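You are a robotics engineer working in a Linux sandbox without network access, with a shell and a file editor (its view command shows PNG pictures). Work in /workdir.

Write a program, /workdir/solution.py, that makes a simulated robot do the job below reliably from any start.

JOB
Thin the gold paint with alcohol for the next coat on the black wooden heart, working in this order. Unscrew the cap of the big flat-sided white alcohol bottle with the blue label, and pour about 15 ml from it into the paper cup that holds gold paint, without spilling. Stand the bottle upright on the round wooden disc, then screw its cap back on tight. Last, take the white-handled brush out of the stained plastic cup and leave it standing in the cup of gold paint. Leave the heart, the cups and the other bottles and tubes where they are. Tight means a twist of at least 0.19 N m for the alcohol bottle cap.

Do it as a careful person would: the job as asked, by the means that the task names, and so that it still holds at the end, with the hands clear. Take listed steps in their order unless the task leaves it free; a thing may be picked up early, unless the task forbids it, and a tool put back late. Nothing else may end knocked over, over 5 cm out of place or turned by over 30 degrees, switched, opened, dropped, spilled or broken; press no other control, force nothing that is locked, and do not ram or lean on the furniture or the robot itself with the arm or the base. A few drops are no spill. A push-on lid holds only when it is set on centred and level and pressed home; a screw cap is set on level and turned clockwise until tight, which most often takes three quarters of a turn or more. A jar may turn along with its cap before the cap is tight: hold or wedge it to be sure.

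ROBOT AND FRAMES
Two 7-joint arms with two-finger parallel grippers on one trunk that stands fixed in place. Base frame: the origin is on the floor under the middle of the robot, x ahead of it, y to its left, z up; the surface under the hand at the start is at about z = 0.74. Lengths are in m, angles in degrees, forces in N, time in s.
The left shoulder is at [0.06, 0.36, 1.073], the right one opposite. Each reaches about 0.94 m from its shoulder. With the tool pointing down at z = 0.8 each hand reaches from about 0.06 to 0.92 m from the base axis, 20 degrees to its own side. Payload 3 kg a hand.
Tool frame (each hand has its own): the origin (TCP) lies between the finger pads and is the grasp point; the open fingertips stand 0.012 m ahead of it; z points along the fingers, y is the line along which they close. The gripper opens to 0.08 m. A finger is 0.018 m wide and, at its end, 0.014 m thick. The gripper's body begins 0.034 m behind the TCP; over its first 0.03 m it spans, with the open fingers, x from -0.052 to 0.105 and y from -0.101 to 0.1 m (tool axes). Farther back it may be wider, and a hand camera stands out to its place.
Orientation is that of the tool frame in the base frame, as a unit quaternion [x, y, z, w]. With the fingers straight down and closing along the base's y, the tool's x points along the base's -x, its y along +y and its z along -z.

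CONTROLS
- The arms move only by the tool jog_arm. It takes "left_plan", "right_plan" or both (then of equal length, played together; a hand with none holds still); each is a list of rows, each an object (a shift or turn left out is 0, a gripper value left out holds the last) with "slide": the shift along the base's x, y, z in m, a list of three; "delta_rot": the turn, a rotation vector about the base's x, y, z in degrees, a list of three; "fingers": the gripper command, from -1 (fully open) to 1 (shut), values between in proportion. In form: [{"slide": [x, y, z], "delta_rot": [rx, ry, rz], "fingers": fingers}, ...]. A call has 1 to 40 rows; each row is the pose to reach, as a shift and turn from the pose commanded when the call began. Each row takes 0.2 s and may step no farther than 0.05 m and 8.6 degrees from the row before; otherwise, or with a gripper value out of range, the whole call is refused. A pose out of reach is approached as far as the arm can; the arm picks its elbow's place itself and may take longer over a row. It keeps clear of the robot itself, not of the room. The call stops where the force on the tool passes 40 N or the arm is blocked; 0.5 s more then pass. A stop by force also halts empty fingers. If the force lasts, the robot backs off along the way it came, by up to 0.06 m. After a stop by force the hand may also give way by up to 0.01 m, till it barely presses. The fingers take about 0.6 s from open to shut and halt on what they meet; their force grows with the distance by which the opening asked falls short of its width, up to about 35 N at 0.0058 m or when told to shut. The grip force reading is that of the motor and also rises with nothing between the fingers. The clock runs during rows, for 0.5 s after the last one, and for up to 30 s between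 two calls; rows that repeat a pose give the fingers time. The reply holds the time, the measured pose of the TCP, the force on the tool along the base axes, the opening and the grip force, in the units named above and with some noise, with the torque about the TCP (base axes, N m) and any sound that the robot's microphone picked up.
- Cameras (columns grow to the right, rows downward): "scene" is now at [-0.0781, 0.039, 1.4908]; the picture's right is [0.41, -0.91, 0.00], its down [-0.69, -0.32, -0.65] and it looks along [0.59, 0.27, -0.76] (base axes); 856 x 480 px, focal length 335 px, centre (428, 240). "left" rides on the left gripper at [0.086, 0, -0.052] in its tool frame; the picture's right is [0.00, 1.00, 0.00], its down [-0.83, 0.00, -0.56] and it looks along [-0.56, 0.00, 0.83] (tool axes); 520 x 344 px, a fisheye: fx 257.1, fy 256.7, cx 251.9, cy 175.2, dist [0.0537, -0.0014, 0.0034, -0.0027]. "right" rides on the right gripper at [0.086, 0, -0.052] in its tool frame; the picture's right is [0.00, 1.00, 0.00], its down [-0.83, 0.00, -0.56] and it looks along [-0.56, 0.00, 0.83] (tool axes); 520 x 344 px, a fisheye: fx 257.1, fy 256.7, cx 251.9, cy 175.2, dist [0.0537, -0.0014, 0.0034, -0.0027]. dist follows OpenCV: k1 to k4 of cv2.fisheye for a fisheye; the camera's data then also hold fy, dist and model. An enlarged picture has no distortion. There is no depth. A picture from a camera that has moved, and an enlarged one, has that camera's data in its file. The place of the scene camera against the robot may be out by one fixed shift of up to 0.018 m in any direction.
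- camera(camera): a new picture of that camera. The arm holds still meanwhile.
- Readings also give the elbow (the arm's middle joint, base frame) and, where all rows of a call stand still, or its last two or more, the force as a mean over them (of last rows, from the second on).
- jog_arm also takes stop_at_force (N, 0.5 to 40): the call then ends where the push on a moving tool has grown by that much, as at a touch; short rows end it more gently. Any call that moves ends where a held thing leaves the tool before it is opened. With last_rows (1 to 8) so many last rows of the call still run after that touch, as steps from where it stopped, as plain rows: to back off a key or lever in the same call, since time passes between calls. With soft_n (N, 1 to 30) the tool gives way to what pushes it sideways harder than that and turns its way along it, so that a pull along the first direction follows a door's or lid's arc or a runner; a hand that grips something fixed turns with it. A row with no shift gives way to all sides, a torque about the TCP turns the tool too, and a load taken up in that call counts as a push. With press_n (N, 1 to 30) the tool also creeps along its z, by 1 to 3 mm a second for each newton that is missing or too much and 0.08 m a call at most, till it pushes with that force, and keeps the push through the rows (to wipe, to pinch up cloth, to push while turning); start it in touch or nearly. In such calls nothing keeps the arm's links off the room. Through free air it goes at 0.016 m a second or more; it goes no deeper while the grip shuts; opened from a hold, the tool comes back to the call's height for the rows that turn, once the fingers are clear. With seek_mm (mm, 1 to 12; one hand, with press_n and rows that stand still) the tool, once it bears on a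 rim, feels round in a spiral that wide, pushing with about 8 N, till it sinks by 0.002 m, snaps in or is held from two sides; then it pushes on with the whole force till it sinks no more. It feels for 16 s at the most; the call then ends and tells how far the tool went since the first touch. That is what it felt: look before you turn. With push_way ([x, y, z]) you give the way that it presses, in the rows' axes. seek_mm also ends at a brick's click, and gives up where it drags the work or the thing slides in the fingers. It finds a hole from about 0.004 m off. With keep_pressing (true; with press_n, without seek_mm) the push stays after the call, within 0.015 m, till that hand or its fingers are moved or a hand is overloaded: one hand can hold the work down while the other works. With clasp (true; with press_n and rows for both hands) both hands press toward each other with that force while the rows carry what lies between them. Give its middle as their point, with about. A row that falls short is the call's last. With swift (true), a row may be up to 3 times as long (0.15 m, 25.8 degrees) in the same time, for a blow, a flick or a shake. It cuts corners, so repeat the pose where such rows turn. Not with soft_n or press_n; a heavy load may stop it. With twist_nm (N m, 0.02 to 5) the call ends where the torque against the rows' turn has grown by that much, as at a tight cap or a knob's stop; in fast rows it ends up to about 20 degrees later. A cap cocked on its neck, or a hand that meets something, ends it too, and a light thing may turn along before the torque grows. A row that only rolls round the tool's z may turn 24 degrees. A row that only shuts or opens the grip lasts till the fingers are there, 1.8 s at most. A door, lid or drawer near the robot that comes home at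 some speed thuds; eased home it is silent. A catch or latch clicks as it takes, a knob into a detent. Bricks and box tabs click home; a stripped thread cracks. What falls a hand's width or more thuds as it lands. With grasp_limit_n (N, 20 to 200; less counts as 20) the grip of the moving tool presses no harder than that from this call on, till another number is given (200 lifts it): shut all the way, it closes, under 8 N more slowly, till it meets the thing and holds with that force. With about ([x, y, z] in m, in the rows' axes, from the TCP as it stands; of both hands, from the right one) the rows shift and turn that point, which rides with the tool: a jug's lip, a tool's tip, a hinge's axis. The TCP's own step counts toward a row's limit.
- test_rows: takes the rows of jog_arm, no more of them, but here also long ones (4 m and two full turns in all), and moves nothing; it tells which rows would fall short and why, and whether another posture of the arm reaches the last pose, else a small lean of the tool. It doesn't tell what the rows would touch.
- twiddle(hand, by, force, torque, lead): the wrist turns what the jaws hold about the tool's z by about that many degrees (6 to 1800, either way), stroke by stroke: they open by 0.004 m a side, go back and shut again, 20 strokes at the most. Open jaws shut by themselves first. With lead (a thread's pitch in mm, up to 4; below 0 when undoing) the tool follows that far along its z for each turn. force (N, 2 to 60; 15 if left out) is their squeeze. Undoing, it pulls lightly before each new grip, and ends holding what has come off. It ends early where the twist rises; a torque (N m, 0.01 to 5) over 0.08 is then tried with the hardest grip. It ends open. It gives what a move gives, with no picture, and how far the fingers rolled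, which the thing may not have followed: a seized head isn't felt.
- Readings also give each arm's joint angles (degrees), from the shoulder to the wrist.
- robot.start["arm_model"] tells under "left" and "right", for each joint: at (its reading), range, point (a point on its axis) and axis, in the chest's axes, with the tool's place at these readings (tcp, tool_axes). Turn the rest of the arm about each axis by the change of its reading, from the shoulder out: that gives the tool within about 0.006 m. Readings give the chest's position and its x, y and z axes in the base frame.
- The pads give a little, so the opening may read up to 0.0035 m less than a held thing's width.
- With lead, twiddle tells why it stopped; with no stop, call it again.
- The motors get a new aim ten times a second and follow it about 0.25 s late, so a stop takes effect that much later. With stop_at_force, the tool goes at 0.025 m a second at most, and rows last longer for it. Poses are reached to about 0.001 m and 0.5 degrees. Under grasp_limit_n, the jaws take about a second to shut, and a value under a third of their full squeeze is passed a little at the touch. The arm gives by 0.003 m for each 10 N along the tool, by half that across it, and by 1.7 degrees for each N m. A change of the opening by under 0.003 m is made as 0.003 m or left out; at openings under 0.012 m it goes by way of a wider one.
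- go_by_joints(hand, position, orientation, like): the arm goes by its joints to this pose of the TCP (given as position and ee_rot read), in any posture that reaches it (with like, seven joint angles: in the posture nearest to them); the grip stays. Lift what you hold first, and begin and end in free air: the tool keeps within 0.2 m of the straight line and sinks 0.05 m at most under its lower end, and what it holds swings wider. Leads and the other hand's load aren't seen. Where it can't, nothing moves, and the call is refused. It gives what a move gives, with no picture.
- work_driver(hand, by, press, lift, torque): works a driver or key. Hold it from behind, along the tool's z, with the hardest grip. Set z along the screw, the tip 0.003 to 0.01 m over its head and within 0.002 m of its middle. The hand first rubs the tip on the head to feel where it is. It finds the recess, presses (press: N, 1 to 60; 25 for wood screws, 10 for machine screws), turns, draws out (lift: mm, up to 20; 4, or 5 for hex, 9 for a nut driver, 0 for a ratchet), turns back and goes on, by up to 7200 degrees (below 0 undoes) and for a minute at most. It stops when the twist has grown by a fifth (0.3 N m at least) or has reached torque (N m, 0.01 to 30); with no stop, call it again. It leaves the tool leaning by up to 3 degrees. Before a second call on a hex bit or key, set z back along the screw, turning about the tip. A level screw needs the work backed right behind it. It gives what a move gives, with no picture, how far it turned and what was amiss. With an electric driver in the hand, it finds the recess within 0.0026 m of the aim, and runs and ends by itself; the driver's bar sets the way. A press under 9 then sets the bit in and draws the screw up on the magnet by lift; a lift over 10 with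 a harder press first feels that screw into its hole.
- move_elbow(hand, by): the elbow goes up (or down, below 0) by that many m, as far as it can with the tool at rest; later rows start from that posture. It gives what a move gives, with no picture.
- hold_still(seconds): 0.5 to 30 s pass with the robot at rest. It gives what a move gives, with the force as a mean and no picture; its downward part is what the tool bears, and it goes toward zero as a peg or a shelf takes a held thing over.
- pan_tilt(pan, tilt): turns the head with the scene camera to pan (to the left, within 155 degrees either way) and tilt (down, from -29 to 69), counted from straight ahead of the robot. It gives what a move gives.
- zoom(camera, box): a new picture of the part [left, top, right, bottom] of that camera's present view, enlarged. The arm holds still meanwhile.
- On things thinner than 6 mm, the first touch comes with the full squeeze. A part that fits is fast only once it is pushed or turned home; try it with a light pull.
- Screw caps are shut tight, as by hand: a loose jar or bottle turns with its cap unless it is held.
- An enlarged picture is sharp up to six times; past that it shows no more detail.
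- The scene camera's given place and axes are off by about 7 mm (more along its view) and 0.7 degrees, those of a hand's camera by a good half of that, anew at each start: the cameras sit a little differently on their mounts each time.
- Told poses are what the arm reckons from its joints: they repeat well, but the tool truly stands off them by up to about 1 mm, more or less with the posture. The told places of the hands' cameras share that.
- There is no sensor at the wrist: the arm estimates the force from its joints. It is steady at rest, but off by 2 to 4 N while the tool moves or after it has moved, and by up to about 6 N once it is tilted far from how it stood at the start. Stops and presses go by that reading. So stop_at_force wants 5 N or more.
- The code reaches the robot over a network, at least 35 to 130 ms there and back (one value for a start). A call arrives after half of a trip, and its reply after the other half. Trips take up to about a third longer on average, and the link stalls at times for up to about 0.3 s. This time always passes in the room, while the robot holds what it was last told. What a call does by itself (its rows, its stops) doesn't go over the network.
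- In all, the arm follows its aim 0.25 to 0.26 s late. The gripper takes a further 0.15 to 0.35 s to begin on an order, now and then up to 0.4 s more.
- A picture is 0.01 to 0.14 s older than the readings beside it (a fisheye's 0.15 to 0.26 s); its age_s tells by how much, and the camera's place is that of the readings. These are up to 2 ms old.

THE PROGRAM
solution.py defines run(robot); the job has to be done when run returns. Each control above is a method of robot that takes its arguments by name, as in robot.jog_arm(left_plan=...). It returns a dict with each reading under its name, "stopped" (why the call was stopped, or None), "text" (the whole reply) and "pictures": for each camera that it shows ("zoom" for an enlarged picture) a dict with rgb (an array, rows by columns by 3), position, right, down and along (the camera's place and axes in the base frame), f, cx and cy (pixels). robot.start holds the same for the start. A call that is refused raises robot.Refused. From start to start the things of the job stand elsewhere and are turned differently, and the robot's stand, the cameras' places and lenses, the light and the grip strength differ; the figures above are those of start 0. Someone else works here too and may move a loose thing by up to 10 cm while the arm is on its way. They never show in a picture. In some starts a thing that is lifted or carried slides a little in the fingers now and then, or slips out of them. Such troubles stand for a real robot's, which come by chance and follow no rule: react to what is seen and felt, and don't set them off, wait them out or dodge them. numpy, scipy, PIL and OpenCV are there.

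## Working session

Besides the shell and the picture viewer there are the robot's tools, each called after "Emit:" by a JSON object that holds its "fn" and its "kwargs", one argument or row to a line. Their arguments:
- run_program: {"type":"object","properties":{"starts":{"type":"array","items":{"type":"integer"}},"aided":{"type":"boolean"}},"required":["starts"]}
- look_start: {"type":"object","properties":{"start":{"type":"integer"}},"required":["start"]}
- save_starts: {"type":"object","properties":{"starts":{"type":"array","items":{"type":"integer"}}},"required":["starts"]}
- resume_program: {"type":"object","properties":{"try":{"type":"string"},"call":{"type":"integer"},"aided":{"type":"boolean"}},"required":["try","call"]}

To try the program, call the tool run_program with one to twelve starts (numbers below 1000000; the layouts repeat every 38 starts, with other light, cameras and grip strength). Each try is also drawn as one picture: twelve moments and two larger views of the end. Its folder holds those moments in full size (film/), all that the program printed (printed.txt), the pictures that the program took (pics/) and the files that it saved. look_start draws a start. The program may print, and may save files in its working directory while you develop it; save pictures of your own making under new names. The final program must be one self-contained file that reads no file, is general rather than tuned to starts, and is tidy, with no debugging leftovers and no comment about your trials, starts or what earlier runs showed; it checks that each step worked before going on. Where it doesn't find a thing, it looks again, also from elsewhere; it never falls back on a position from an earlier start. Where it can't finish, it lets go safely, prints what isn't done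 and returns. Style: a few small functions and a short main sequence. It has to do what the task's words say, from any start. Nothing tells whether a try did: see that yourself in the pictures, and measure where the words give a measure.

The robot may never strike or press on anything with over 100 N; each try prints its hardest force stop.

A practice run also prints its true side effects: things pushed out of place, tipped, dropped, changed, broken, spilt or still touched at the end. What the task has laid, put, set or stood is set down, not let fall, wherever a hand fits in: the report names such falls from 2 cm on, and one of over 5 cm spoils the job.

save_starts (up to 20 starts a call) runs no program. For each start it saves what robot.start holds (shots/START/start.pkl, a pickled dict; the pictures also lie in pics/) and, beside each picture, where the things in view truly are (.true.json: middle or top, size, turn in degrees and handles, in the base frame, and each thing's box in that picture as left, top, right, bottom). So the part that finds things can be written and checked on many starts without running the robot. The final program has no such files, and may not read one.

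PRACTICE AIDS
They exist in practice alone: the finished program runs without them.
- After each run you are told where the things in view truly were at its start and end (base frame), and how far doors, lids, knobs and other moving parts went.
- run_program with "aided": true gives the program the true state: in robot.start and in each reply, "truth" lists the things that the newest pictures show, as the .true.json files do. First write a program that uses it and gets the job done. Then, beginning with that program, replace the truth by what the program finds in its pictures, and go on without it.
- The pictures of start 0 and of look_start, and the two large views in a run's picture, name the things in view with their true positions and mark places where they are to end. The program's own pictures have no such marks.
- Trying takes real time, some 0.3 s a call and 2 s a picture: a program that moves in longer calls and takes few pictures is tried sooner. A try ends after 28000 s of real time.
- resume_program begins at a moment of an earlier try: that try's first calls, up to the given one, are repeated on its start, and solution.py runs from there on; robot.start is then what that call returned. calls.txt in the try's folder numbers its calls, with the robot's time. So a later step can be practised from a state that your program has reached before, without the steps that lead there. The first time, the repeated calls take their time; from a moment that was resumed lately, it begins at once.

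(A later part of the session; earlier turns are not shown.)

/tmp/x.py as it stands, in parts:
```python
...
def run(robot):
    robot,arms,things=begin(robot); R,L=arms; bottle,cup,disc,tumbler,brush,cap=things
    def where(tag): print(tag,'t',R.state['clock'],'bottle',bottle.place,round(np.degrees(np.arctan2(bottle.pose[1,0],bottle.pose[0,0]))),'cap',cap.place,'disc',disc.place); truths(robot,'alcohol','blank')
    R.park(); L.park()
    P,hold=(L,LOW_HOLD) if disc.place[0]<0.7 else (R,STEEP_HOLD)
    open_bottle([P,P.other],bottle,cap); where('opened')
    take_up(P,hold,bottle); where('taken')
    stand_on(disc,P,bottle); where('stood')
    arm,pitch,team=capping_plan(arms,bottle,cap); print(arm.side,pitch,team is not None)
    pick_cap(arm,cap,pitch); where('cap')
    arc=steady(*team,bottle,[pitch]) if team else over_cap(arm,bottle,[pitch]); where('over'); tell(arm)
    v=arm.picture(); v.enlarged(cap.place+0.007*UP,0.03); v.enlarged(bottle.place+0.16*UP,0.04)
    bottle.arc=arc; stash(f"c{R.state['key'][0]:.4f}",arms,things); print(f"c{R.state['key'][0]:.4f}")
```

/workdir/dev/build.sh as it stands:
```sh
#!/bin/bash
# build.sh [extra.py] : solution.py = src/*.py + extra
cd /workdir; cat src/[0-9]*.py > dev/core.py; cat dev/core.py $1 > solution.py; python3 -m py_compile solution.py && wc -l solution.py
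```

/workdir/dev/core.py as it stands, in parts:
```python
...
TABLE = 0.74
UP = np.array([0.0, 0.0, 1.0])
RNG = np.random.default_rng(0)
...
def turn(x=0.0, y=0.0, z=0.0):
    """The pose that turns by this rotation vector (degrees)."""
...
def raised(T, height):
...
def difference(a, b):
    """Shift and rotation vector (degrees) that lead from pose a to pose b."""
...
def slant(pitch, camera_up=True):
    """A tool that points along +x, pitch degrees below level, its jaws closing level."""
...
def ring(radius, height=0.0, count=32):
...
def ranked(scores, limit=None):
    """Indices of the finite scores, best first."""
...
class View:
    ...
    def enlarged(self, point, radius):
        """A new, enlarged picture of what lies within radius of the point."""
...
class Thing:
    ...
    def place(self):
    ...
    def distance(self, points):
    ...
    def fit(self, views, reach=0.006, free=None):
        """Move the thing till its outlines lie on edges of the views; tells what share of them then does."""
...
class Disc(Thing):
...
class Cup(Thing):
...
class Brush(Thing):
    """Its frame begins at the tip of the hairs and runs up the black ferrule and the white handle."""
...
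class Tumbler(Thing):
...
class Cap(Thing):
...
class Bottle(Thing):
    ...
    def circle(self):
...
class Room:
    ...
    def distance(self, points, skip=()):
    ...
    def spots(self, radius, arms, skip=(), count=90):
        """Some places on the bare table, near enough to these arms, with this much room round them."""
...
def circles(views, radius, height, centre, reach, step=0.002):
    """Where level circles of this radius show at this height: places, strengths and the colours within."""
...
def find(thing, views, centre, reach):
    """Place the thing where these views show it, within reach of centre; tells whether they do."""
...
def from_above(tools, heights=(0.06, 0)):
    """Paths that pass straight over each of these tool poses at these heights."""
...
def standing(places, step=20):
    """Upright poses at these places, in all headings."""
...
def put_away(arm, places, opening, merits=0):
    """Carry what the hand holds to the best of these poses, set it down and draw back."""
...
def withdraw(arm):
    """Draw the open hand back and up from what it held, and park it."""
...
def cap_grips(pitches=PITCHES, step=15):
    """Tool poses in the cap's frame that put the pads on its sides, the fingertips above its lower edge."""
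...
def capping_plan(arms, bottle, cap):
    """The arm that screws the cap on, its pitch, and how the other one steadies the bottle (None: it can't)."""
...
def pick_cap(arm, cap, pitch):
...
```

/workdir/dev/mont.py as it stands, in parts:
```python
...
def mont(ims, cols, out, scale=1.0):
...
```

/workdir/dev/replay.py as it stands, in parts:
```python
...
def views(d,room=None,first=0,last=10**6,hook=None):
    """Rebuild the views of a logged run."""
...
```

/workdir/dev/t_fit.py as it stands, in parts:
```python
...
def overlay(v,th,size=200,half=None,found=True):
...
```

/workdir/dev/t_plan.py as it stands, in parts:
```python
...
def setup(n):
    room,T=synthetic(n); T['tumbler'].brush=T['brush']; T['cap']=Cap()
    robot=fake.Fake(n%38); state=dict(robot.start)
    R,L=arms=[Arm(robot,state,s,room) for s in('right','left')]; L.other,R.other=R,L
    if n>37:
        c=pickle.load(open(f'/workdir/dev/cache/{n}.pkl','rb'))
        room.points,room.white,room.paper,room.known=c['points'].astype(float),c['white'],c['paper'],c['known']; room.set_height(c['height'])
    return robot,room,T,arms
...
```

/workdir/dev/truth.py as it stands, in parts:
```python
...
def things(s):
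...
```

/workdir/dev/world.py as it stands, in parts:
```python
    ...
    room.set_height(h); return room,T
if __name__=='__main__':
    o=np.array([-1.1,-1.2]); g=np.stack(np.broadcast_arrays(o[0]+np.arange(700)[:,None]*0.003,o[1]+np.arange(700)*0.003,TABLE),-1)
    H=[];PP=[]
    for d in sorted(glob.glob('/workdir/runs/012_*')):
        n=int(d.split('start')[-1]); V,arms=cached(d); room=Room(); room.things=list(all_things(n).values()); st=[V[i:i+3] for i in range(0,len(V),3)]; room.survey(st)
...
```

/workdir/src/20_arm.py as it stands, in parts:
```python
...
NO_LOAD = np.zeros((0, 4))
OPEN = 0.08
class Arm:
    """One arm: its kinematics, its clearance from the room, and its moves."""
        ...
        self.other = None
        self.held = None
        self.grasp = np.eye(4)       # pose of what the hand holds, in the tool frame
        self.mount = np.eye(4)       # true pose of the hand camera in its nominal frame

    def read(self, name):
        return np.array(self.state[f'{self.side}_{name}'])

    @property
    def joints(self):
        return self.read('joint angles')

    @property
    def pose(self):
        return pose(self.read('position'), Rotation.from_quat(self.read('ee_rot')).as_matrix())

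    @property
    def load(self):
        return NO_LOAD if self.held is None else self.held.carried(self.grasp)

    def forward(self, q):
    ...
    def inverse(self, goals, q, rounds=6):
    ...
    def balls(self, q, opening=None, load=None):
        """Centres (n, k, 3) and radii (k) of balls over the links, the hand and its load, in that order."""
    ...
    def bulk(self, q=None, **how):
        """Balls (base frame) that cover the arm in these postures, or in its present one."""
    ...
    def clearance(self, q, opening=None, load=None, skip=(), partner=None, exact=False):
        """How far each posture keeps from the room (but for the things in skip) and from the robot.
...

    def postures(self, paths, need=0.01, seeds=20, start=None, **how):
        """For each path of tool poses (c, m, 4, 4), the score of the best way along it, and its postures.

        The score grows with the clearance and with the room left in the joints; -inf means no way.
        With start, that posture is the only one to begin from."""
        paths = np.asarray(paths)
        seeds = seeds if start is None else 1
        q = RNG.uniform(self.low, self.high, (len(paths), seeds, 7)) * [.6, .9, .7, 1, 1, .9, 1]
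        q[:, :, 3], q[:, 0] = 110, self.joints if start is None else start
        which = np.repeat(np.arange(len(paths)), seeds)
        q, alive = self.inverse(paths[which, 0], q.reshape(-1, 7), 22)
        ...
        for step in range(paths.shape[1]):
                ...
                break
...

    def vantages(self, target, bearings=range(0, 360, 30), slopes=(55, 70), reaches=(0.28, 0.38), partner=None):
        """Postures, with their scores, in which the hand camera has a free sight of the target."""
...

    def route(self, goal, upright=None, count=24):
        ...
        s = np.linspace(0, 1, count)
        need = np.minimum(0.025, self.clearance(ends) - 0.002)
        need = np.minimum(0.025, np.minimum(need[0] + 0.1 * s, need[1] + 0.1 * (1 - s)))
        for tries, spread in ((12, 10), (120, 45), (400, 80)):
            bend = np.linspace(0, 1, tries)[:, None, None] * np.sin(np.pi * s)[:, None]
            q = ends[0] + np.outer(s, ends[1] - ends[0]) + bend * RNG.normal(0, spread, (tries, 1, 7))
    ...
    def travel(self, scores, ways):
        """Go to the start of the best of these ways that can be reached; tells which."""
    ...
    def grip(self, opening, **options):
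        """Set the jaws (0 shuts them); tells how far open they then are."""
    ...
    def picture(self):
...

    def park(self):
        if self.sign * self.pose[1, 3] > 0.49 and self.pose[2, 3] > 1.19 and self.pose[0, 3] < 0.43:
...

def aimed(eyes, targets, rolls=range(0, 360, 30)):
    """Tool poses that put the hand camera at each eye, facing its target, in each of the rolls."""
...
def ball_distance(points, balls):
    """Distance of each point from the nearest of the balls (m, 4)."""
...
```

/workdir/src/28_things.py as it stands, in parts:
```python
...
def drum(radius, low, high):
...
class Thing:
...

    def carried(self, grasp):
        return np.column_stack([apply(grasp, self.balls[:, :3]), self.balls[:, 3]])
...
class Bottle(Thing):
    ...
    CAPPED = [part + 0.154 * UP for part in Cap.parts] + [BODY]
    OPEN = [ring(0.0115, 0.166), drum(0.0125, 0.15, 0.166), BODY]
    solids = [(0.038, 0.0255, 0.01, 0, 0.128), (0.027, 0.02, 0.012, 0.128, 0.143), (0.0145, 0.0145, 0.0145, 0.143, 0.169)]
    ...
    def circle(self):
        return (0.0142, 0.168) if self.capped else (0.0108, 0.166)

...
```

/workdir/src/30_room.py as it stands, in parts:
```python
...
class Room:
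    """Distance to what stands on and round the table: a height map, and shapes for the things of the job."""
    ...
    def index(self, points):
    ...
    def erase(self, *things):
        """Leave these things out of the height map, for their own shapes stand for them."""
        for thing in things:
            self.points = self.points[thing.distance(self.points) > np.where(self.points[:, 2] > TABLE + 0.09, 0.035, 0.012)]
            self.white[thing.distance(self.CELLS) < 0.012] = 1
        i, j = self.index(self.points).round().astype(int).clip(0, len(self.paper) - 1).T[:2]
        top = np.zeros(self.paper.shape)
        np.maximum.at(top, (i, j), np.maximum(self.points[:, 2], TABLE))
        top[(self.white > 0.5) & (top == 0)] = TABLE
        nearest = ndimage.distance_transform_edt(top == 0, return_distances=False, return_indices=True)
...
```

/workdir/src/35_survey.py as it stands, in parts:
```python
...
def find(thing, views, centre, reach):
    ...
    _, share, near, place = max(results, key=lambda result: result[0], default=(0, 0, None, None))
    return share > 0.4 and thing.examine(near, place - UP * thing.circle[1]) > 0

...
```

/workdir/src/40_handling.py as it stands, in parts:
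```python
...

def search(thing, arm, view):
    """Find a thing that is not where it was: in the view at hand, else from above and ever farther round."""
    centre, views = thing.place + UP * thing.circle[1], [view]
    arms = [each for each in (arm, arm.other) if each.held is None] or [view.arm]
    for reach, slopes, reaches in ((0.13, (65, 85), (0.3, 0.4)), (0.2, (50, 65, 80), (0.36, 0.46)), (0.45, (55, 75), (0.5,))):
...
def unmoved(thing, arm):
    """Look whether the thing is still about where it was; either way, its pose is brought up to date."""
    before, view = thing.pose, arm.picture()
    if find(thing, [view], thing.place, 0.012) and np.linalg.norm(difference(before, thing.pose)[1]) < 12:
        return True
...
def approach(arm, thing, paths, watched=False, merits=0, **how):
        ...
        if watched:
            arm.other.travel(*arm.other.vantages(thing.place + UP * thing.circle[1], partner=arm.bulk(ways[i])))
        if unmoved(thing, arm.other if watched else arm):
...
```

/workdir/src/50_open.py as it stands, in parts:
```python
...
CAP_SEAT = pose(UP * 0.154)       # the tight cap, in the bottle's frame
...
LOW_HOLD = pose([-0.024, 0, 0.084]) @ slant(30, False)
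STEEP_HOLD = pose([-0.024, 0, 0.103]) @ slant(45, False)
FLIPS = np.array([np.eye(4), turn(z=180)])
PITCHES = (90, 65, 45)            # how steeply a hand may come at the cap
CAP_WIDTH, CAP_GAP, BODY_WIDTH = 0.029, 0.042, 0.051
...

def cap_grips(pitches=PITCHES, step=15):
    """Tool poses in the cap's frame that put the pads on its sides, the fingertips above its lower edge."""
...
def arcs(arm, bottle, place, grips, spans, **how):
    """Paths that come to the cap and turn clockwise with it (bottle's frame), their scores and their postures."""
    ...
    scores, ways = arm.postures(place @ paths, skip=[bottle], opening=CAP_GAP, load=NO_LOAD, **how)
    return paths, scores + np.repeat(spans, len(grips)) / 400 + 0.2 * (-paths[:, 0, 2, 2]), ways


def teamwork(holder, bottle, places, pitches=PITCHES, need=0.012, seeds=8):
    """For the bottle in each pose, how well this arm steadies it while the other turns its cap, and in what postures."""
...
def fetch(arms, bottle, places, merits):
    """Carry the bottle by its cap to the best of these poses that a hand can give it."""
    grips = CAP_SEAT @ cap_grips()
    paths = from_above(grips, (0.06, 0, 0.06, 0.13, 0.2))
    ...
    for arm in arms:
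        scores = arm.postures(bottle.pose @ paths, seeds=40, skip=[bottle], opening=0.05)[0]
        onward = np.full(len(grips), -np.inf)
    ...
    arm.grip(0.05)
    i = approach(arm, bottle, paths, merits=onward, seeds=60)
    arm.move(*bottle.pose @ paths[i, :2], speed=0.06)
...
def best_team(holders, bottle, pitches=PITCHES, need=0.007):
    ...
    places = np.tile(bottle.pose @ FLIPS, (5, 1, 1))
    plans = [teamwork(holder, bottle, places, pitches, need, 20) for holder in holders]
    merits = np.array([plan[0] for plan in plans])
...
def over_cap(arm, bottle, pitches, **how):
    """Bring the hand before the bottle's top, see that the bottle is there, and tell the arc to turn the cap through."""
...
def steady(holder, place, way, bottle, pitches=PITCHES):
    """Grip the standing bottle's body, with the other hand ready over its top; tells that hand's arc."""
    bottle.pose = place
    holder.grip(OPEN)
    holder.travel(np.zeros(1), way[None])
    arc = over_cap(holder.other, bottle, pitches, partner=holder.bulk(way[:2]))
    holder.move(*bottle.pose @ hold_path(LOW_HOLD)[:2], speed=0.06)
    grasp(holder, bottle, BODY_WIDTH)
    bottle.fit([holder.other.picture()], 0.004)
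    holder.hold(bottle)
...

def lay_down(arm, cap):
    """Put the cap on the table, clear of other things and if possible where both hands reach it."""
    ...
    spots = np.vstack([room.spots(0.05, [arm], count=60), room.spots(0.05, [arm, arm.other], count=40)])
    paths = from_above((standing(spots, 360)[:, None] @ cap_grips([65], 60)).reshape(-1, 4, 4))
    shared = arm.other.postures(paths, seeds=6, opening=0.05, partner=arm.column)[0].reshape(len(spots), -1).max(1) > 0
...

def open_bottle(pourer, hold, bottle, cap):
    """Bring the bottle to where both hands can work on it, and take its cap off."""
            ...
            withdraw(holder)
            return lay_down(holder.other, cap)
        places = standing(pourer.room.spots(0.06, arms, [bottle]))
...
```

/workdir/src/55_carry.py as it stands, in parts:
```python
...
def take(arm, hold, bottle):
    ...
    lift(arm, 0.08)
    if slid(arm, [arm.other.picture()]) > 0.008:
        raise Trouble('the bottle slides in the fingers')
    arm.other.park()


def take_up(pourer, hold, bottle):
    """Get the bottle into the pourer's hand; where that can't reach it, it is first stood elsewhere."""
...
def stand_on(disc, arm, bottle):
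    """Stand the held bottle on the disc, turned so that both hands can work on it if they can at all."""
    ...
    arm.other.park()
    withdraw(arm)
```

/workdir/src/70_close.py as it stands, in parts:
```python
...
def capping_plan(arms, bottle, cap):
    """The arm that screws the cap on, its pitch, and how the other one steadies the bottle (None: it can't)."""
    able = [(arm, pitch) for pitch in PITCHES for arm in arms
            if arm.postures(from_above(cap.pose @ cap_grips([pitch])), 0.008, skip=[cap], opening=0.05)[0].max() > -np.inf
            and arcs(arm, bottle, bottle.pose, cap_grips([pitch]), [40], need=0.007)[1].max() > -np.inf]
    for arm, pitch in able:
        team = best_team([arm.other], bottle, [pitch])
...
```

```bash
cd /workdir/dev; cat > t_v.py <<'EOF'
from world import *
def replay(d):
    d='/workdir/runs/'+d; V,arms=views(d); n=int(d.split('start')[-1]); f=f'/workdir/dev/cache/{n}.pkl'
    if os.path.exists(f):
        c=pickle.load(open(f,'rb'))
        for a in arms: a.mount=c['mounts'][a.side]
    return V,arms
def yaw(T): return round(np.degrees(np.arctan2(T[1,0],T[0,0])),1)
if __name__=='__main__':
  V,arms=replay('017_start51'); ims=[]
  for v in V[3:]:
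    b=Bottle(pose([0.4193,-0.4067,0.74])@turn(z=-118)); b.capped=False; p=b.place.copy()
    c=circles([v],*(b.circle[0],b.circle[1]+TABLE),b.place,0.03)
    ok=find(b,[v],b.place,0.012); print(v.file[-14:],ok,((b.place-p)*1000).round(1),yaw(b.pose),c[1][:2],c[2][:1],round(b.fit([v],0.001),2),end=' | ')
    k=Cap(pose([0.24,-0.1445,0.74])); p=k.place.copy(); c=circles([v],k.circle[0],k.circle[1]+TABLE,k.place,0.03)
    ok=find(k,[v],k.place,0.012); print(ok,((k.place-p)*1000).round(1),c[1][:2],c[2][:1])
    ims+=[overlay(v,b,260),overlay(v,k,260,half=25)]
  mont(ims[:12],6,'/tmp/m.png')
EOF
python3 t_v.py
```

```text
/165_right.png True [-0.9  0.8  0. ] -119.8 [0.4328] [[0.2962 0.3193 0.3583]] 0.41 | True [ 1.4 -1.9  0. ] [0.3252] [[0.9088 0.9103 0.9166]]
/168_right.png True [-2.3 -0.3  0. ] -124.2 [0.473  0.2079] [[0.2953 0.3177 0.3641]] 0.49 | True [ 1.3 -2.7  0. ] [0.3836] [[0.9122 0.9075 0.91  ]]
/172_right.png False [0. 0. 0.] -118.0 [0.4275] [[0.243  0.2545 0.275 ]] 0.39 | True [ 1.3 -1.5  0. ] [0.327] [[0.9873 0.983  0.9836]]
/175_right.png True [-0.1  0.4  0. ] -121.5 [0.4168] [[0.3472 0.3787 0.4258]] 0.47 | True [ 1.  -1.9  0. ] [0.3373] [[0.9065 0.9124 0.9167]]
/178_right.png True [-1.6  0.4  0. ] -118.8 [0.3521] [[0.3111 0.3401 0.3816]] 0.57 | True [ 1.  -2.3  0. ] [0.2914] [[0.9359 0.9392 0.9496]]
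/181_right.png True [-1.   1.1  0. ] -116.8 [0.437] [[0.2362 0.2494 0.2754]] 0.44 | True [ 1.6 -2.2  0. ] [0.3192] [[0.9655 0.9586 0.965 ]]
/184_right.png False [0. 0. 0.] -118.0 [0.3809] [[0.2777 0.2957 0.3283]] 0.4 | True [ 1.3 -1.3  0. ] [0.3163] [[1.0007 0.9934 1.0102]]
/188_right.png False [0. 0. 0.] -118.0 [0.3808] [[0.2908 0.3101 0.3441]] 0.39 | True [ 0.7 -1.2  0. ] [0.2923] [[0.9814 0.9814 0.9921]]
/191_right.png True [0.4 1.4 0. ] -122.5 [0.3333] [[0.3495 0.3819 0.4095]] 0.48 | True [ 1.  -1.2  0. ] [0.2962] [[1.0127 1.0083 1.0208]]
/195_right.png True [-1.4 -3.4  0. ] -120.2 [0.3713] [[0.3195 0.3534 0.4039]] 0.41 | True [ 0.6 -2.4  0. ] [0.2917] [[0.9933 0.9941 0.9903]]
```

View /tmp/m.png

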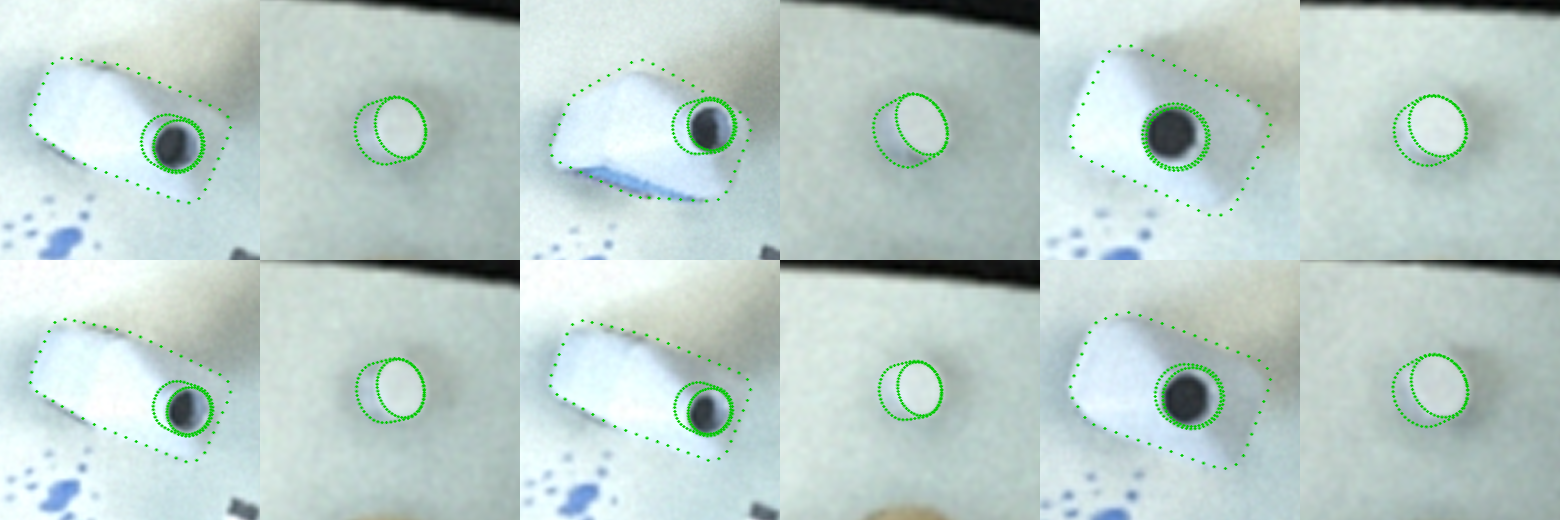

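```bash
cd /workdir; python3 - <<'EOF'
p='/workdir/src/28_things.py'; s=open(p).read()
s=s.replace("OPEN = [ring(0.0115, 0.166), drum(0.0125, 0.15, 0.166), BODY]","OPEN = [ring(0.0098, 0.166), drum(0.012, 0.15, 0.166), BODY]").replace("(0.0108, 0.166)","(0.0098, 0.166)")
s=s.replace('''    def carried(self, grasp):''','''    @property
    def top(self):
        return self.pose[:3] @ [0, 0, self.circle[1], 1]

    def carried(self, grasp):''')
open(p,'w').write(s)
p='/workdir/src/20_arm.py'; s=open(p).read()
s=s.replace('''    def park(self):''','''    def look(self, thing):
        """A picture, and an enlarged one of the thing."""
        view = self.picture()
        return [view, view.enlarged((thing.place + thing.top) / 2, 0.045 + 0.3 * thing.circle[1] + thing.circle[0])]

    def park(self):''')
open(p,'w').write(s)
p='/workdir/src/40_handling.py'; s=open(p).read()
s=s.replace("def search(thing, arm, view):","def search(thing, arm, views):").replace("in the view at hand","in the views at hand")
s=s.replace("centre, views = thing.place + UP * thing.circle[1], [view]","centre = thing.top").replace("or [view.arm]","or [arm]")
s=s.replace('''    before, view = thing.pose, arm.picture()
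    if find(thing, [view], thing.place, 0.012)''','''    before, views = thing.pose, arm.look(thing)
    if find(thing, views, thing.place, 0.012)''').replace("search(thing, arm, view)","search(thing, arm, views)")
s=s.replace("arm.other.vantages(thing.place + UP * thing.circle[1], partner","arm.other.vantages(thing.top, partner")
open(p,'w').write(s)
p='/workdir/src/50_open.py'; s=open(p).read()
s=s.replace("bottle.fit([holder.other.picture()], 0.004)","bottle.fit(holder.other.look(bottle), 0.004)")
open(p,'w').write(s)
p='/workdir/src/55_carry.py'; s=open(p).read()
s=s.replace("[arm.other.picture()]","arm.other.look(bottle)")
open(p,'w').write(s)
p='/workdir/src/35_survey.py'; s=open(p).read()
s=s.replace("return share > 0.4 and","return share > 0.35 and")
open(p,'w').write(s)
p='/workdir/dev/x_4.py'; s=open(p).read()
s=s.replace("open_bottle([P,P.other],bottle,cap)","open_bottle(P,hold,bottle,cap)")
open(p,'w').write(s)
p='/workdir/dev/t_plan.py'; s=open(p).read()
s+="core.Arm.look=lambda s,t:None\ncore.slid=lambda a,v:0\n"
open(p,'w').write(s)
EOF
cat > dev/t_o.py <<'EOF'
from t_plan import *
import traceback
for n in map(int,sys.argv[1:]):
    t=time.time(); robot,room,T,arms=setup(n); b=T['bottle']; R,L=arms; cap=T['cap']; disc=T['disc']; out=f'{n}:'
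    for a in arms: a.park()
    P,hold=(L,LOW_HOLD) if disc.place[0]<0.7 and n!=22 else (R,STEEP_HOLD)
    try:
        open_bottle(P,hold,b,cap); out+=f' opened at {b.place[:2].round(2)} cap {cap.place[:2].round(2)} n={robot.n}'
        take_up(P,hold,b); out+=f' taken at {b.place[:2].round(2)}'
        stand_on(disc,P,b)
        arm,pitch,team=capping_plan(arms,b,cap); out+=f' capper {arm.side} {pitch} {team is not None}'
        pick_cap(arm,cap,pitch)
        arc=steady(*team,b,[pitch]) if team else over_cap(arm,b,[pitch]); out+=f' span {difference(arc[2],arc[-2])[1][2]:.0f}'
    except Trouble as e:
        out+=f' TROUBLE {e} {[f.name for f in traceback.extract_tb(e.__traceback__)][1:]}'
    print(out,f'{time.time()-t:.0f}s',flush=True)
EOF
cat dev/x_common.py dev/x_4.py > /tmp/x.py; dev/build.sh /tmp/x.py;  cd dev; (OMP_NUM_THREADS=1 timeout 560 python3 t_o.py 75 41 55 51 22 75 75 8 > /tmp/a.txt 2>&1 &  OMP_NUM_THREADS=1 timeout 560 python3 t_o.py 74 64 38 61 46 74 69 43 47 > /tmp/b.txt 2>&1; wait); cat /tmp/a.txt /tmp/b.txt
```

```text
1312 solution.py
   travel failed right finite 0 of 1200 best -inf own gap [0.031] goal gap  [ 47.  66. -41.  48.  85.  75.  85.] [  3.  83. -37.  16.  40. 129.  -4.] [0.73 0.15 0.96]
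75: TROUBLE the right arm finds no clear way ['open_bottle', 'lay_down', 'put_away', 'travel', 'travel'] 49s
   travel failed right finite 0 of 24 best -inf own gap [0.037] goal gap  [  66.   64.  -65.   86.  108.   75. -104.] [ 55.  78. -71.  76.  95.  33. -30.] [0.74 0.01 0.92]
41: opened at [0.74 0.03] cap [ 0.84 -0.38] n=87 taken at [0.74 0.03] TROUBLE the right arm finds no clear way ['stand_on', 'approach', 'travel', 'travel'] 60s
   travel failed right finite 0 of 24 best -inf own gap [0.089] goal gap  [  10.   58.   26.   61.   24.   69. -105.] [ 16.  49. -16.  84.  50.   6. -37.] [0.7  0.08 0.92]
55: opened at [0.68 0.1 ] cap [ 0.78 -0.06] n=108 taken at [0.68 0.1 ] TROUBLE the right arm finds no clear way ['stand_on', 'approach', 'travel', 'travel'] 63s
   travel failed left finite 0 of 24 best -inf own gap [0.069] goal gap  [  46.   63.   23.   62.   53.   43. -103.] [124.  65. -58.  93. 164. -33. -78.] [ 0.4  -0.42  0.9 ]
51: opened at [ 0.39 -0.44] cap [ 0.48 -0.29] n=114 taken at [ 0.39 -0.44] TROUBLE the left arm finds no clear way ['stand_on', 'approach', 'travel', 'travel'] 63s
   travel failed left finite 0 of 576 best -inf own gap [0.06] goal gap  [  90.   50. -138.  120.   31.   99. -144.] [ 85.  79. -90.  37.  89. 124. -78.] [0.42 0.5  1.25]
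22: opened at [ 0.47 -0.38] cap [ 0.26 -0.94] n=118 taken at [ 0.44 -0.4 ] TROUBLE the left arm finds no clear way ['stand_on', 'approach', 'travel', 'travel'] 85s
   travel failed right finite 0 of 1200 best -inf own gap [0.031] goal gap  [ 48.  76. -59.  38. 102.  81.  89.] [ -4.  80. -81.   6.  98. 138.   9.] [0.74 0.16 0.96]
75: TROUBLE the right arm finds no clear way ['open_bottle', 'lay_down', 'put_away', 'travel', 'travel'] 54s
   travel failed right finite 0 of 1200 best -inf own gap [0.031] goal gap  [ 43.  69. -40.  42.  84.  76.  87.] [ 12.  71. -37.  43.  40. 122.  -5.] [0.74 0.14 0.96]
75: TROUBLE the right arm finds no clear way ['open_bottle', 'lay_down', 'put_away', 'travel', 'travel'] 54s
8: opened at [ 0.55 -0.17] cap [ 0.72 -0.19] n=83 taken at [ 0.55 -0.17] capper right 90 True span -120 69s
   travel failed right finite 0 of 1200 best -inf own gap [0.031] goal gap  [ -2.  32.  27.  93. -27. 103. -13.] [ 21.  70.   4.  44. -19. 109. -20.] [ 0.58 -0.24  0.96]
74: TROUBLE the right arm finds no clear way ['open_bottle', 'lay_down', 'put_away', 'travel', 'travel'] 51s
   travel failed right finite 0 of 1200 best -inf own gap [0.031] goal gap  [ 53.  66. -53.  57.  95.  81.  80.] [ 43.  86. -40.  18.  67. 118.  35.] [0.73 0.12 0.96]
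64: TROUBLE the right arm finds no clear way ['open_bottle', 'lay_down', 'put_away', 'travel', 'travel'] 68s
   travel failed left finite 0 of 24 best -inf own gap [0.08] goal gap  [  78.   65.  -63.   91.  121.   87. -117.] [107.  65. -60.  92. 164. -25. -87.] [ 0.61 -0.16  0.9 ]
38: opened at [ 0.61 -0.18] cap [ 0.75 -0.13] n=113 taken at [ 0.61 -0.18] TROUBLE the left arm finds no clear way ['stand_on', 'approach', 'travel', 'travel'] 70s
   travel failed left finite 0 of 24 best -inf own gap [0.096] goal gap  [  98.   57.  -52.   93.  123.   61. -113.] [164.  55. -69. 161. 162. -19. -54.] [ 0.42 -0.33  0.9 ]
61: opened at [ 0.41 -0.35] cap [ 0.38 -0.17] n=108 taken at [ 0.41 -0.35] TROUBLE the left arm finds no clear way ['stand_on', 'approach', 'travel', 'travel'] 68s
   travel failed left finite 0 of 24 best -inf own gap [0.087] goal gap  [  46.   32.   -5.  107.  110.   36. -133.] [  98.   -9.  -24.  174.  164.   66. -203.] [ 0.56 -0.14  0.9 ]
46: opened at [ 0.56 -0.17] cap [ 0.67 -0.14] n=83 taken at [ 0.56 -0.17] TROUBLE the left arm finds no clear way ['stand_on', 'approach', 'travel', 'travel'] 61s
   travel failed left finite 0 of 576 best -inf own gap [0.067] goal gap  [-71. -39.  34. 121.  21.  93.  92.] [-133.  -70.  130.   31.   32.  104.  119.] [0.42 0.5  1.25]
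74: opened at [ 0.57 -0.25] cap [ 0.68 -0.19] n=118 taken at [ 0.57 -0.25] TROUBLE the left arm finds no clear way ['stand_on', 'approach', 'travel', 'travel'] 57s
   travel failed left finite 0 of 2 best -inf own gap [0.042] goal gap  [-31. -31.   7. 122.   4.  88.  65.] [-37. -70. 112. 132.   5.  13.  92.] [0.42 0.5  1.25]
69: opened at [ 0.43 -0.14] cap [ 0.42 -0.31] n=123 TROUBLE the left arm finds no clear way ['take_up', 'take', 'approach', 'travel', 'travel'] 49s
   travel failed left finite 0 of 24 best -inf own gap [0.096] goal gap  [  76.   60.  -32.   68.  100.   67. -113.] [153.  58. -65. 127. 164. -32. -67.] [ 0.42 -0.38  0.9 ]
43: opened at [ 0.41 -0.4 ] cap [ 0.34 -0.2 ] n=113 taken at [ 0.41 -0.4 ] TROUBLE the left arm finds no clear way ['stand_on', 'approach', 'travel', 'travel'] 63s
   travel failed left finite 0 of 24 best -inf own gap [0.09] goal gap  [  76.   59.  -30.   71.  107.   49. -108.] [161.  57. -66. 135. 164. -32. -63.] [ 0.47 -0.38  0.9 ]
47: opened at [ 0.47 -0.4 ] cap [ 0.45 -0.23] n=118 taken at [ 0.47 -0.4 ] TROUBLE the left arm finds no clear way ['stand_on', 'approach', 'travel', 'travel'] 68s
```

```bash
cd /workdir/dev; cat >> t_plan.py <<'EOF'
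def why(arm,paths,**how):
    s,w=arm.postures(paths,need=-0.05,seeds=20,**how); print('  why',np.isfinite(s).sum())
    for i in ranked(s,3):
        g=arm.clearance(w[i],exact=True,**how); k=g.argmin(); c,r=arm.balls(w[i,k],how.get('opening'),how.get('load')); c=c[0]
        d=arm.room.distance(c,[*how.get('skip',()),arm.held])-r; d[:2]=1; j=d.argmin(); o=ball_distance(c,np.vstack([arm.other.column,arm.other.bulk()]))-r
        print('   ',round(s[i],2),'step',k,g.round(3),w[i,k].round(),'room ball',j,c[j].round(3),d[j].round(3),'other',o.min().round(3),'table',(c[:,2]-r-TABLE)[:39].min().round(3))
EOF
cat > t_d.py <<'EOF'
from t_plan import *
for n in (51,55,43):
    robot,room,T,arms=setup(n); b=T['bottle']; R,L=arms; disc=T['disc']
    for a in arms: a.park()
    P,hold=(L,LOW_HOLD) if disc.place[0]<0.7 and n!=22 else (R,STEEP_HOLD)
    P.held=b; P.grasp=np.linalg.inv(hold)
    why(P,disc.pose@from_above(standing(UP*0.006,15)@hold,(0.09,0)),skip=[disc],opening=OPEN)
robot,room,T,arms=setup(75); b=T['bottle']; R,L=arms; disc=T['disc']
for a in arms: a.park()
R.held=T['cap']; R.grasp=np.linalg.inv(cap_grips([45])[0])
why(R,from_above(standing(room.spots(0.05,[R]),30)@cap_grips([45])[0]),opening=0.05)
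EOF
python3 t_d.py
```

```text
  why 18
    0.41 step 1 [ 0.023 -0.   ] [ -13.   72.   63.  108.   -6.   53. -107.] room ball 61 [ 0.357 -0.162  0.757] -0.0 other 0.223 table 0.022
    0.29 step 1 [ 0.045 -0.003] [  55.   48.  -14.   90.   56.   92. -149.] room ball 61 [ 0.353 -0.163  0.757] -0.002 other 0.221 table 0.022
    0.18 step 1 [ 0.029 -0.007] [  11.   69.   51.   79.   -2.   88. -125.] room ball 67 [ 0.324 -0.136  0.757] -0.005 other 0.221 table 0.022
  why 8
    -0.22 step 1 [ 0.007 -0.017] [-23.  71.  30.  53.  21.  47. -88.] room ball 61 [ 0.898 -0.353  0.757] -0.013 other 0.449 table 0.017
    -0.22 step 0 [-0.017 -0.017] [ 21.  60. -46.  69.  92.  60. -93.] room ball 5 [ 1.039 -0.561  0.947] -0.017 other 0.447 table 0.142
    -0.29 step 1 [-0.015 -0.016] [-14.  65.  32.  65. -89.  52.  98.] room ball 67 [ 0.919 -0.388  0.757] -0.012 other 0.446 table 0.009
  why 23
    0.06 step 1 [ 0.092 -0.011] [   7.   55.   50.  104.  -11.   93. -142.] room ball 43 [ 0.29  -0.015  0.757] -0.008 other 0.207 table 0.022
    0.06 step 1 [ 0.092 -0.011] [  50.   28.   -9.  126.   51.   79. -160.] room ball 49 [ 0.29  -0.02   0.757] -0.008 other 0.264 table 0.022
    0.03 step 1 [ 0.016 -0.01 ] [  36.   49.   45.  106.  -46.  106. -179.] room ball 67 [0.281 0.008 0.757] -0.007 other 0.035 table 0.022
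  why 119
    0.0 step 1 [ 0.039 -0.004] [ 27.  80. -38.  44.  41. 111.  -1.] room ball 20 [ 0.728 -0.299  0.82 ] -0.003 other 0.448 table 0.006
    -0.04 step 1 [ 0.027 -0.01 ] [ 33.  78. -48.  56.  46. 109. -10.] room ball 27 [ 0.746 -0.252  0.85 ] -0.008 other 0.417 table -0.001
    -0.07 step 1 [ 0.036 -0.007] [-145.  -80.  128.   55.   51.  111.  -10.] room ball 20 [ 0.716 -0.323  0.82 ] -0.006 other 0.406 table 0.007
```

```bash
cd /workdir; python3 - <<'EOF'
p='/workdir/src/30_room.py'; s=open(p).read()
a=s.index("        for thing in things:\n            self.points"); b=s.index("        i, j = self.index(self.points)")
s=s[:a]+'''        for thing in things:
            height = self.points[:, 2] - TABLE
            beneath = thing.distance(self.points - np.outer(height, UP))
            own = (beneath < np.where(height < 0.035, 0.02, 0.003)) | (thing.distance(self.points) < np.where(height > 0.09, 0.035, 0.012))
            self.points = self.points[~own]
            self.white[thing.distance(self.CELLS) < 0.02] = 1
'''+s[b:]
open(p,'w').write(s)
p='/workdir/src/50_open.py'; s=open(p).read()
s=s.replace("PITCHES = (90, 65, 45) ","PITCHES = (90, 70, 55) ").replace("grips = CAP_SEAT @ cap_grips()","grips = CAP_SEAT @ cap_grips((90, 65, 50, 38))").replace("def cap_grips(pitches=PITCHES, step=15)","def cap_grips(pitches, step=15)").replace("cap_grips([65], 60)","cap_grips([70], 60)")
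open(p,'w').write(s)
EOF
dev/build.sh; cd dev; cat > recache.py <<'EOF'
from world import *
for f in sorted(glob.glob('cache/*.pkl')):
    c=pickle.load(open(f,'rb')); room=Room(); b=Brush(); things=[Bottle(),Cup(),Disc(),Tumbler(b),b]
    for t in things: t.pose=c['poses'][type(t).__name__]
    room.points,room.white,room.paper,room.known=c['points'].astype(float),c['white'],c['paper'],c['known']; room.erase(*things)
    c.update(points=room.points.astype(np.float32),white=room.white,height=room.height); pickle.dump(c,open(f,'wb'))
EOF
python3 recache.py; (OMP_NUM_THREADS=1 timeout 570 python3 t_o.py 75 41 55 51 22 75 64 > /tmp/a.txt 2>&1 &  OMP_NUM_THREADS=1 timeout 570 python3 t_o.py 74 38 61 46 69 43 47 > /tmp/b.txt 2>&1; wait); cat /tmp/a.txt /tmp/b.txt
```

```text
1269 solution.py
   travel failed right finite 0 of 216 best -inf own gap [0.064] goal gap  [-15. -30.  -5. 122.  -2.  88. -19.] [ 34.  68.   3.  25.  -3.  87. -84.] [ 0.42 -0.5   1.25]
75: TROUBLE the right arm finds no clear way ['open_bottle', 'steady', 'over_cap', 'travel', 'travel'] 33s
41: opened at [0.73 0.08] cap [ 0.61 -0.28] n=105 taken at [0.73 0.08] TROUBLE no hand reaches both the cap and the bottle ['capping_plan'] 43s
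55: opened at [0.65 0.05] cap [ 0.78 -0.06] n=114 taken at [0.65 0.05] TROUBLE no hand reaches both the cap and the bottle ['capping_plan'] 40s
51: opened at [ 0.42 -0.41] cap [ 0.44 -0.24] n=114 taken at [ 0.42 -0.41] capper left 90 True span -40 37s
22: opened at [ 0.44 -0.43] cap [ 0.35 -0.74] n=110 taken at [ 0.44 -0.43] capper right 55 True span -40 34s
   travel failed right finite 0 of 216 best -inf own gap [0.064] goal gap  [-15. -30.  -5. 122.  -2.  88. -19.] [ 30.  70.  11.  22. -11.  88. -45.] [ 0.42 -0.5   1.25]
75: TROUBLE the right arm finds no clear way ['open_bottle', 'steady', 'over_cap', 'travel', 'travel'] 57s
64: opened at [0.69 0.1 ] cap [ 0.85 -0.37] n=105 taken at [0.69 0.1 ] TROUBLE no hand reaches both the cap and the bottle ['capping_plan'] 63s
74: opened at [ 0.58 -0.25] cap [ 0.67 -0.21] n=117 taken at [ 0.58 -0.25] TROUBLE no hand reaches both the cap and the bottle ['capping_plan'] 40s
38: opened at [ 0.63 -0.16] cap [ 0.77 -0.35] n=107 taken at [ 0.63 -0.16] capper right 90 True span -40 49s
61: opened at [0.31 0.04] cap [ 0.46 -0.34] n=115 taken at [0.31 0.04] capper right 90 False span -80 41s
46: opened at [ 0.64 -0.29] cap [ 0.5  -0.17] n=82 taken at [ 0.64 -0.29] capper right 90 True span -80 46s
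   travel failed right finite 28 of 72 best 1.1163750794482177 own gap [-0.045] goal gap [0.032 0.036 0.036] [  96.  -84. -100.  158.  -97.   81.  -46.] [ -1.  18.  73. 125. -22.  52. -65.] [ 0.38 -0.24  0.81]
69: opened at [0.42 0.  ] cap [ 0.38 -0.24] n=108 taken at [0.42 0.  ] capper right 90 True TROUBLE the right arm finds no clear way ['steady', 'over_cap', 'travel', 'travel'] 44s
43: opened at [ 0.43 -0.36] cap [ 0.35 -0.23] n=122 taken at [ 0.43 -0.36] capper right 90 True span -40 54s
   travel failed right finite 16 of 16 best 1.4710531805047269 own gap [0.044] goal gap [0.08  0.088 0.088] [ 53. -47.  30. 166.  19.  50.  37.] [-56. -38.  17. 134.  10.  83.  46.] [ 0.13 -0.04  1.02]
47: opened at [ 0.43 -0.4 ] cap [ 0.38 -0.2 ] n=111 taken at [ 0.43 -0.4 ] TROUBLE the right arm finds no clear way ['stand_on', 'park', 'travel', 'travel'] 74s
```

```bash
cd /workdir; python3 - <<'EOF'
p='/workdir/src/20_arm.py'; s=open(p).read()
a=s.index("    def postures("); b=s.index("    def vantages(")
s=s[:a]+'''    def trace(self, paths, q, need, how):
        """Follow each path from near its posture in q: the score, whether the margins are kept, and the postures.

        The score grows with the clearance and with the room left in the joints."""
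        q, alive = self.inverse(paths[:, 0], q, 22)
        ways, score, kept = np.repeat(q[:, None], paths.shape[1], 1), np.full(len(q), np.inf), alive.copy()
        for step in range(paths.shape[1]):
            i = np.flatnonzero(alive)
            if not len(i):
                break
            last = ways[i, step - 1]
            ways[i, step], reached = self.inverse(paths[i, step], last, 5)
            q = ways[i, step]
            room = np.minimum(np.minimum(q - self.low, self.high - q).min(1), q[:, 3] - 30)
            gap = self.clearance(q, exact=True, **how)
            alive[i] = reached & (gap > need - 0.03) & (np.abs(q - last).max(1) < 35)
            kept[i] &= (gap > need) & (room > 500 * need)
            score[i] = np.minimum(score[i], np.minimum(gap / 0.03, 1) + np.minimum(0.6, np.minimum(room / 40, room / 10 - 0.9)))
        return np.where(alive, score - 0.0006 * np.abs(ways[:, 0] - self.joints).sum(1), -np.inf), kept & alive, ways

    def postures(self, paths, need=0.01, seeds=12, **how):
        """For each path of tool poses (c, m, 4, 4), the score of the best way along it (-inf: none) and its postures.

        The search begins with random postures and then varies the most promising ones."""
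        which = np.repeat(np.arange(len(paths)), seeds)
        q = RNG.uniform(self.low, self.high, (len(which), 7)) * [.6, .9, .7, 1, 1, .9, 1]
        q[:, 3], q[::seeds] = 110, self.joints
        best, ways = np.full(len(paths), -np.inf), np.zeros((*paths.shape[:2], 7))
        for spread in (25, 10, 0):
            score, kept, found = self.trace(paths[which], q, need, how)
            for i in ranked(np.where(kept, score, -np.inf)):
                if score[i] > best[which[i]]:
                    best[which[i]], ways[which[i]] = score[i], found[i]
            order = ranked(score)
            firsts = np.sort(np.unique(which[order], return_index=True)[1])
            parents = np.repeat(order[firsts][:len(paths) // 6 + 3], seeds)
            if not len(parents):
                break
            which, q = which[parents], found[parents, 0] + RNG.normal(0, spread, (len(parents), 7))
        return best, ways

'''+s[b:]
s=s.replace('''        need = np.minimum(0.025, self.clearance(ends) - 0.002)
''','''        need = np.minimum(0.025, self.clearance(ends) - 0.002)
        if need[1] < -0.002:
            return None
''')
a=s.index("    def park(self):"); b=s.index("def aimed(")
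s=s[:a]+'''    def park(self, alone=False):
        """Go up and out of the way; if the other arm bars that, it goes first."""
        if self.sign * self.pose[1, 3] > 0.49 and self.pose[2, 3] > 1.19 and self.pose[0, 3] < 0.43:
            return
        lean = slant(90, False) if self.held is None else pose(rotation=self.pose[:3, :3])
        spots = [pose([x, self.sign * y, z]) @ turn(z=yaw) @ lean
                 for x, y, z in ((0.36, 0.56, 1.2), (0.42, 0.5, 1.25)) for yaw in range(-180, 180, 45)]
        try:
            self.travel(*self.postures(np.array(spots)[:, None]))
        except Trouble:
            if alone:
                raise
            self.other.park(True)
            self.park(True)


'''+s[b:]
open(p,'w').write(s)
p='/workdir/src/50_open.py'; s=open(p).read()
s=s.replace("np.repeat(spans, len(grips)) / 400","np.repeat(spans, len(grips)) / 300")
s=s.replace('''    bottle.pose = place
    holder.grip(OPEN)
''','''    bottle.pose = place
    holder.other.park()
    holder.grip(OPEN)
''')
a=s.index("def lay_down("); b=s.index("def open_bottle(")
s=s[:a]+'''def cappers(arms, bottle, place):
    """The arms, each with a pitch, that can turn the cap of a bottle in this pose."""
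    return [(arm, pitch) for pitch in PITCHES for arm in arms
            if arcs(arm, bottle, place, cap_grips([pitch]), [40], need=0.007, partner=arm.other.column)[1].max() > -np.inf]


def picking(arm, pitch, cap, spots):
    """Whether this arm can pick the cap up from each of these spots."""
    paths = from_above((standing(spots, 360)[:, None] @ cap_grips([pitch], 30)).reshape(-1, 4, 4))
    scores = arm.postures(paths, seeds=6, skip=[cap], opening=0.05, load=NO_LOAD, partner=arm.other.column)[0]
    return np.isfinite(scores).reshape(len(spots), -1).any(1)


def lay_down(arm, cap, users):
    """Put the cap on the table, clear of other things, where most of the users (arm and pitch) can pick it up."""
    room = arm.room
    spots = np.vstack([room.spots(0.05, [arm], count=60), room.spots(0.05, [arm, arm.other], count=30)])
    served = sum(picking(*user, cap, spots) for user in users) / max(len(users), 1)
    merits = 2 * (served > 0) + served + np.minimum(room.distance(spots + 0.003 * UP), 0.15) / 0.3
    put_away(arm, standing(spots, 30), 0.05, np.repeat(merits, 12))
    room.things.append(cap)


'''+s[b:]
s=s.replace("def open_bottle(pourer, hold, bottle, cap):","def open_bottle(pourer, hold, bottle, cap, disc):").replace("return lay_down(holder.other, cap)","return lay_down(holder.other, cap, cappers(arms, bottle, raised(disc.pose, 0.006)))")
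s=s.replace("seeds=40, skip=[bottle], opening=0.05","seeds=20, skip=[bottle], opening=0.05").replace("merits=onward, seeds=60)","merits=onward, need=0.007, seeds=30)").replace("pitches, need, 20)","pitches, need, 12)").replace("need=0.012, seeds=8","need=0.012, seeds=6")
open(p,'w').write(s)
p='/workdir/src/70_close.py'; s=open(p).read()
a=s.index("    able = ["); b=s.index("    for arm, pitch in able")
s=s[:a]+"    able = [user for user in cappers(arms, bottle, bottle.pose) if picking(*user, cap, cap.place[None])[0]]\n"+s[b:]
open(p,'w').write(s)
p='/workdir/src/55_carry.py'; s=open(p).read()
s=s.replace('''    arm.other.park()
    withdraw(arm)''','''    withdraw(arm)''')
open(p,'w').write(s)
for p in ('/workdir/dev/t_o.py','/workdir/dev/x_4.py'):
    s=open(p).read(); s=s.replace("open_bottle(P,hold,b,cap)","open_bottle(P,hold,b,cap,disc)").replace("open_bottle(P,hold,bottle,cap)","open_bottle(P,hold,bottle,cap,disc)"); open(p,'w').write(s)
EOF
dev/build.sh; cd dev;  (OMP_NUM_THREADS=1 timeout 570 python3 t_o.py 75 41 55 51 22 75 64 > /tmp/a.txt 2>&1 &  OMP_NUM_THREADS=1 timeout 570 python3 t_o.py 74 38 61 46 69 43 47 > /tmp/b.txt 2>&1; wait); cat /tmp/a.txt /tmp/b.txt
```

```text
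1303 solution.py
75: TROUBLE the bottle does not get to a place where it can be opened ['open_bottle'] 199s
41: opened at [0.7  0.09] cap [ 0.85 -0.4 ] n=88 taken at [0.7  0.09] TROUBLE no hand reaches both the cap and the bottle ['capping_plan'] 80s
55: opened at [0.67 0.04] cap [0.62 0.19] n=119 taken at [0.67 0.04] TROUBLE no hand reaches both the cap and the bottle ['capping_plan'] 100s
51: opened at [ 0.43 -0.32] cap [ 0.41 -0.02] n=114 taken at [ 0.43 -0.32] capper left 90 True span -40 108s
   travel failed left finite 1 of 1 best 0.0 own gap [0.197] goal gap [-0.062] [ 13. -34. -24. 122. -13.  90.  37.] [  83.   50.  -24.   89.  133.   29. -127.] [0.42 0.5  1.25]
22: TROUBLE the left arm finds no clear way ['open_bottle', 'steady', 'travel', 'travel'] 64s
74: opened at [ 0.58 -0.25] cap [ 0.68 -0.21] n=126 taken at [ 0.58 -0.25] TROUBLE no hand reaches both the cap and the bottle ['capping_plan'] 83s
38: opened at [ 0.62 -0.15] cap [ 0.71 -0.32] n=78 taken at [ 0.62 -0.15] capper right 90 True span -40 116s
61: opened at [ 0.31 -0.13] cap [ 0.44 -0.31] n=104 taken at [ 0.31 -0.13] capper right 90 False span -120 132s
   travel failed left finite 0 of 2 best -inf own gap [0.054] goal gap  [-49. -37.  11. 134.   7.  83.  94.] [0. 0. 0. 0. 0. 0. 0.] [0.36 0.56 1.2 ]
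46: opened at [ 0.5  -0.04] cap [ 0.58 -0.21] n=92 TROUBLE the left arm finds no clear way ['take_up', 'take', 'approach', 'travel', 'travel'] 115s
69: opened at [ 0.39 -0.28] cap [ 0.38 -0.05] n=111 taken at [ 0.39 -0.28] capper left 90 True span -40 120s
```

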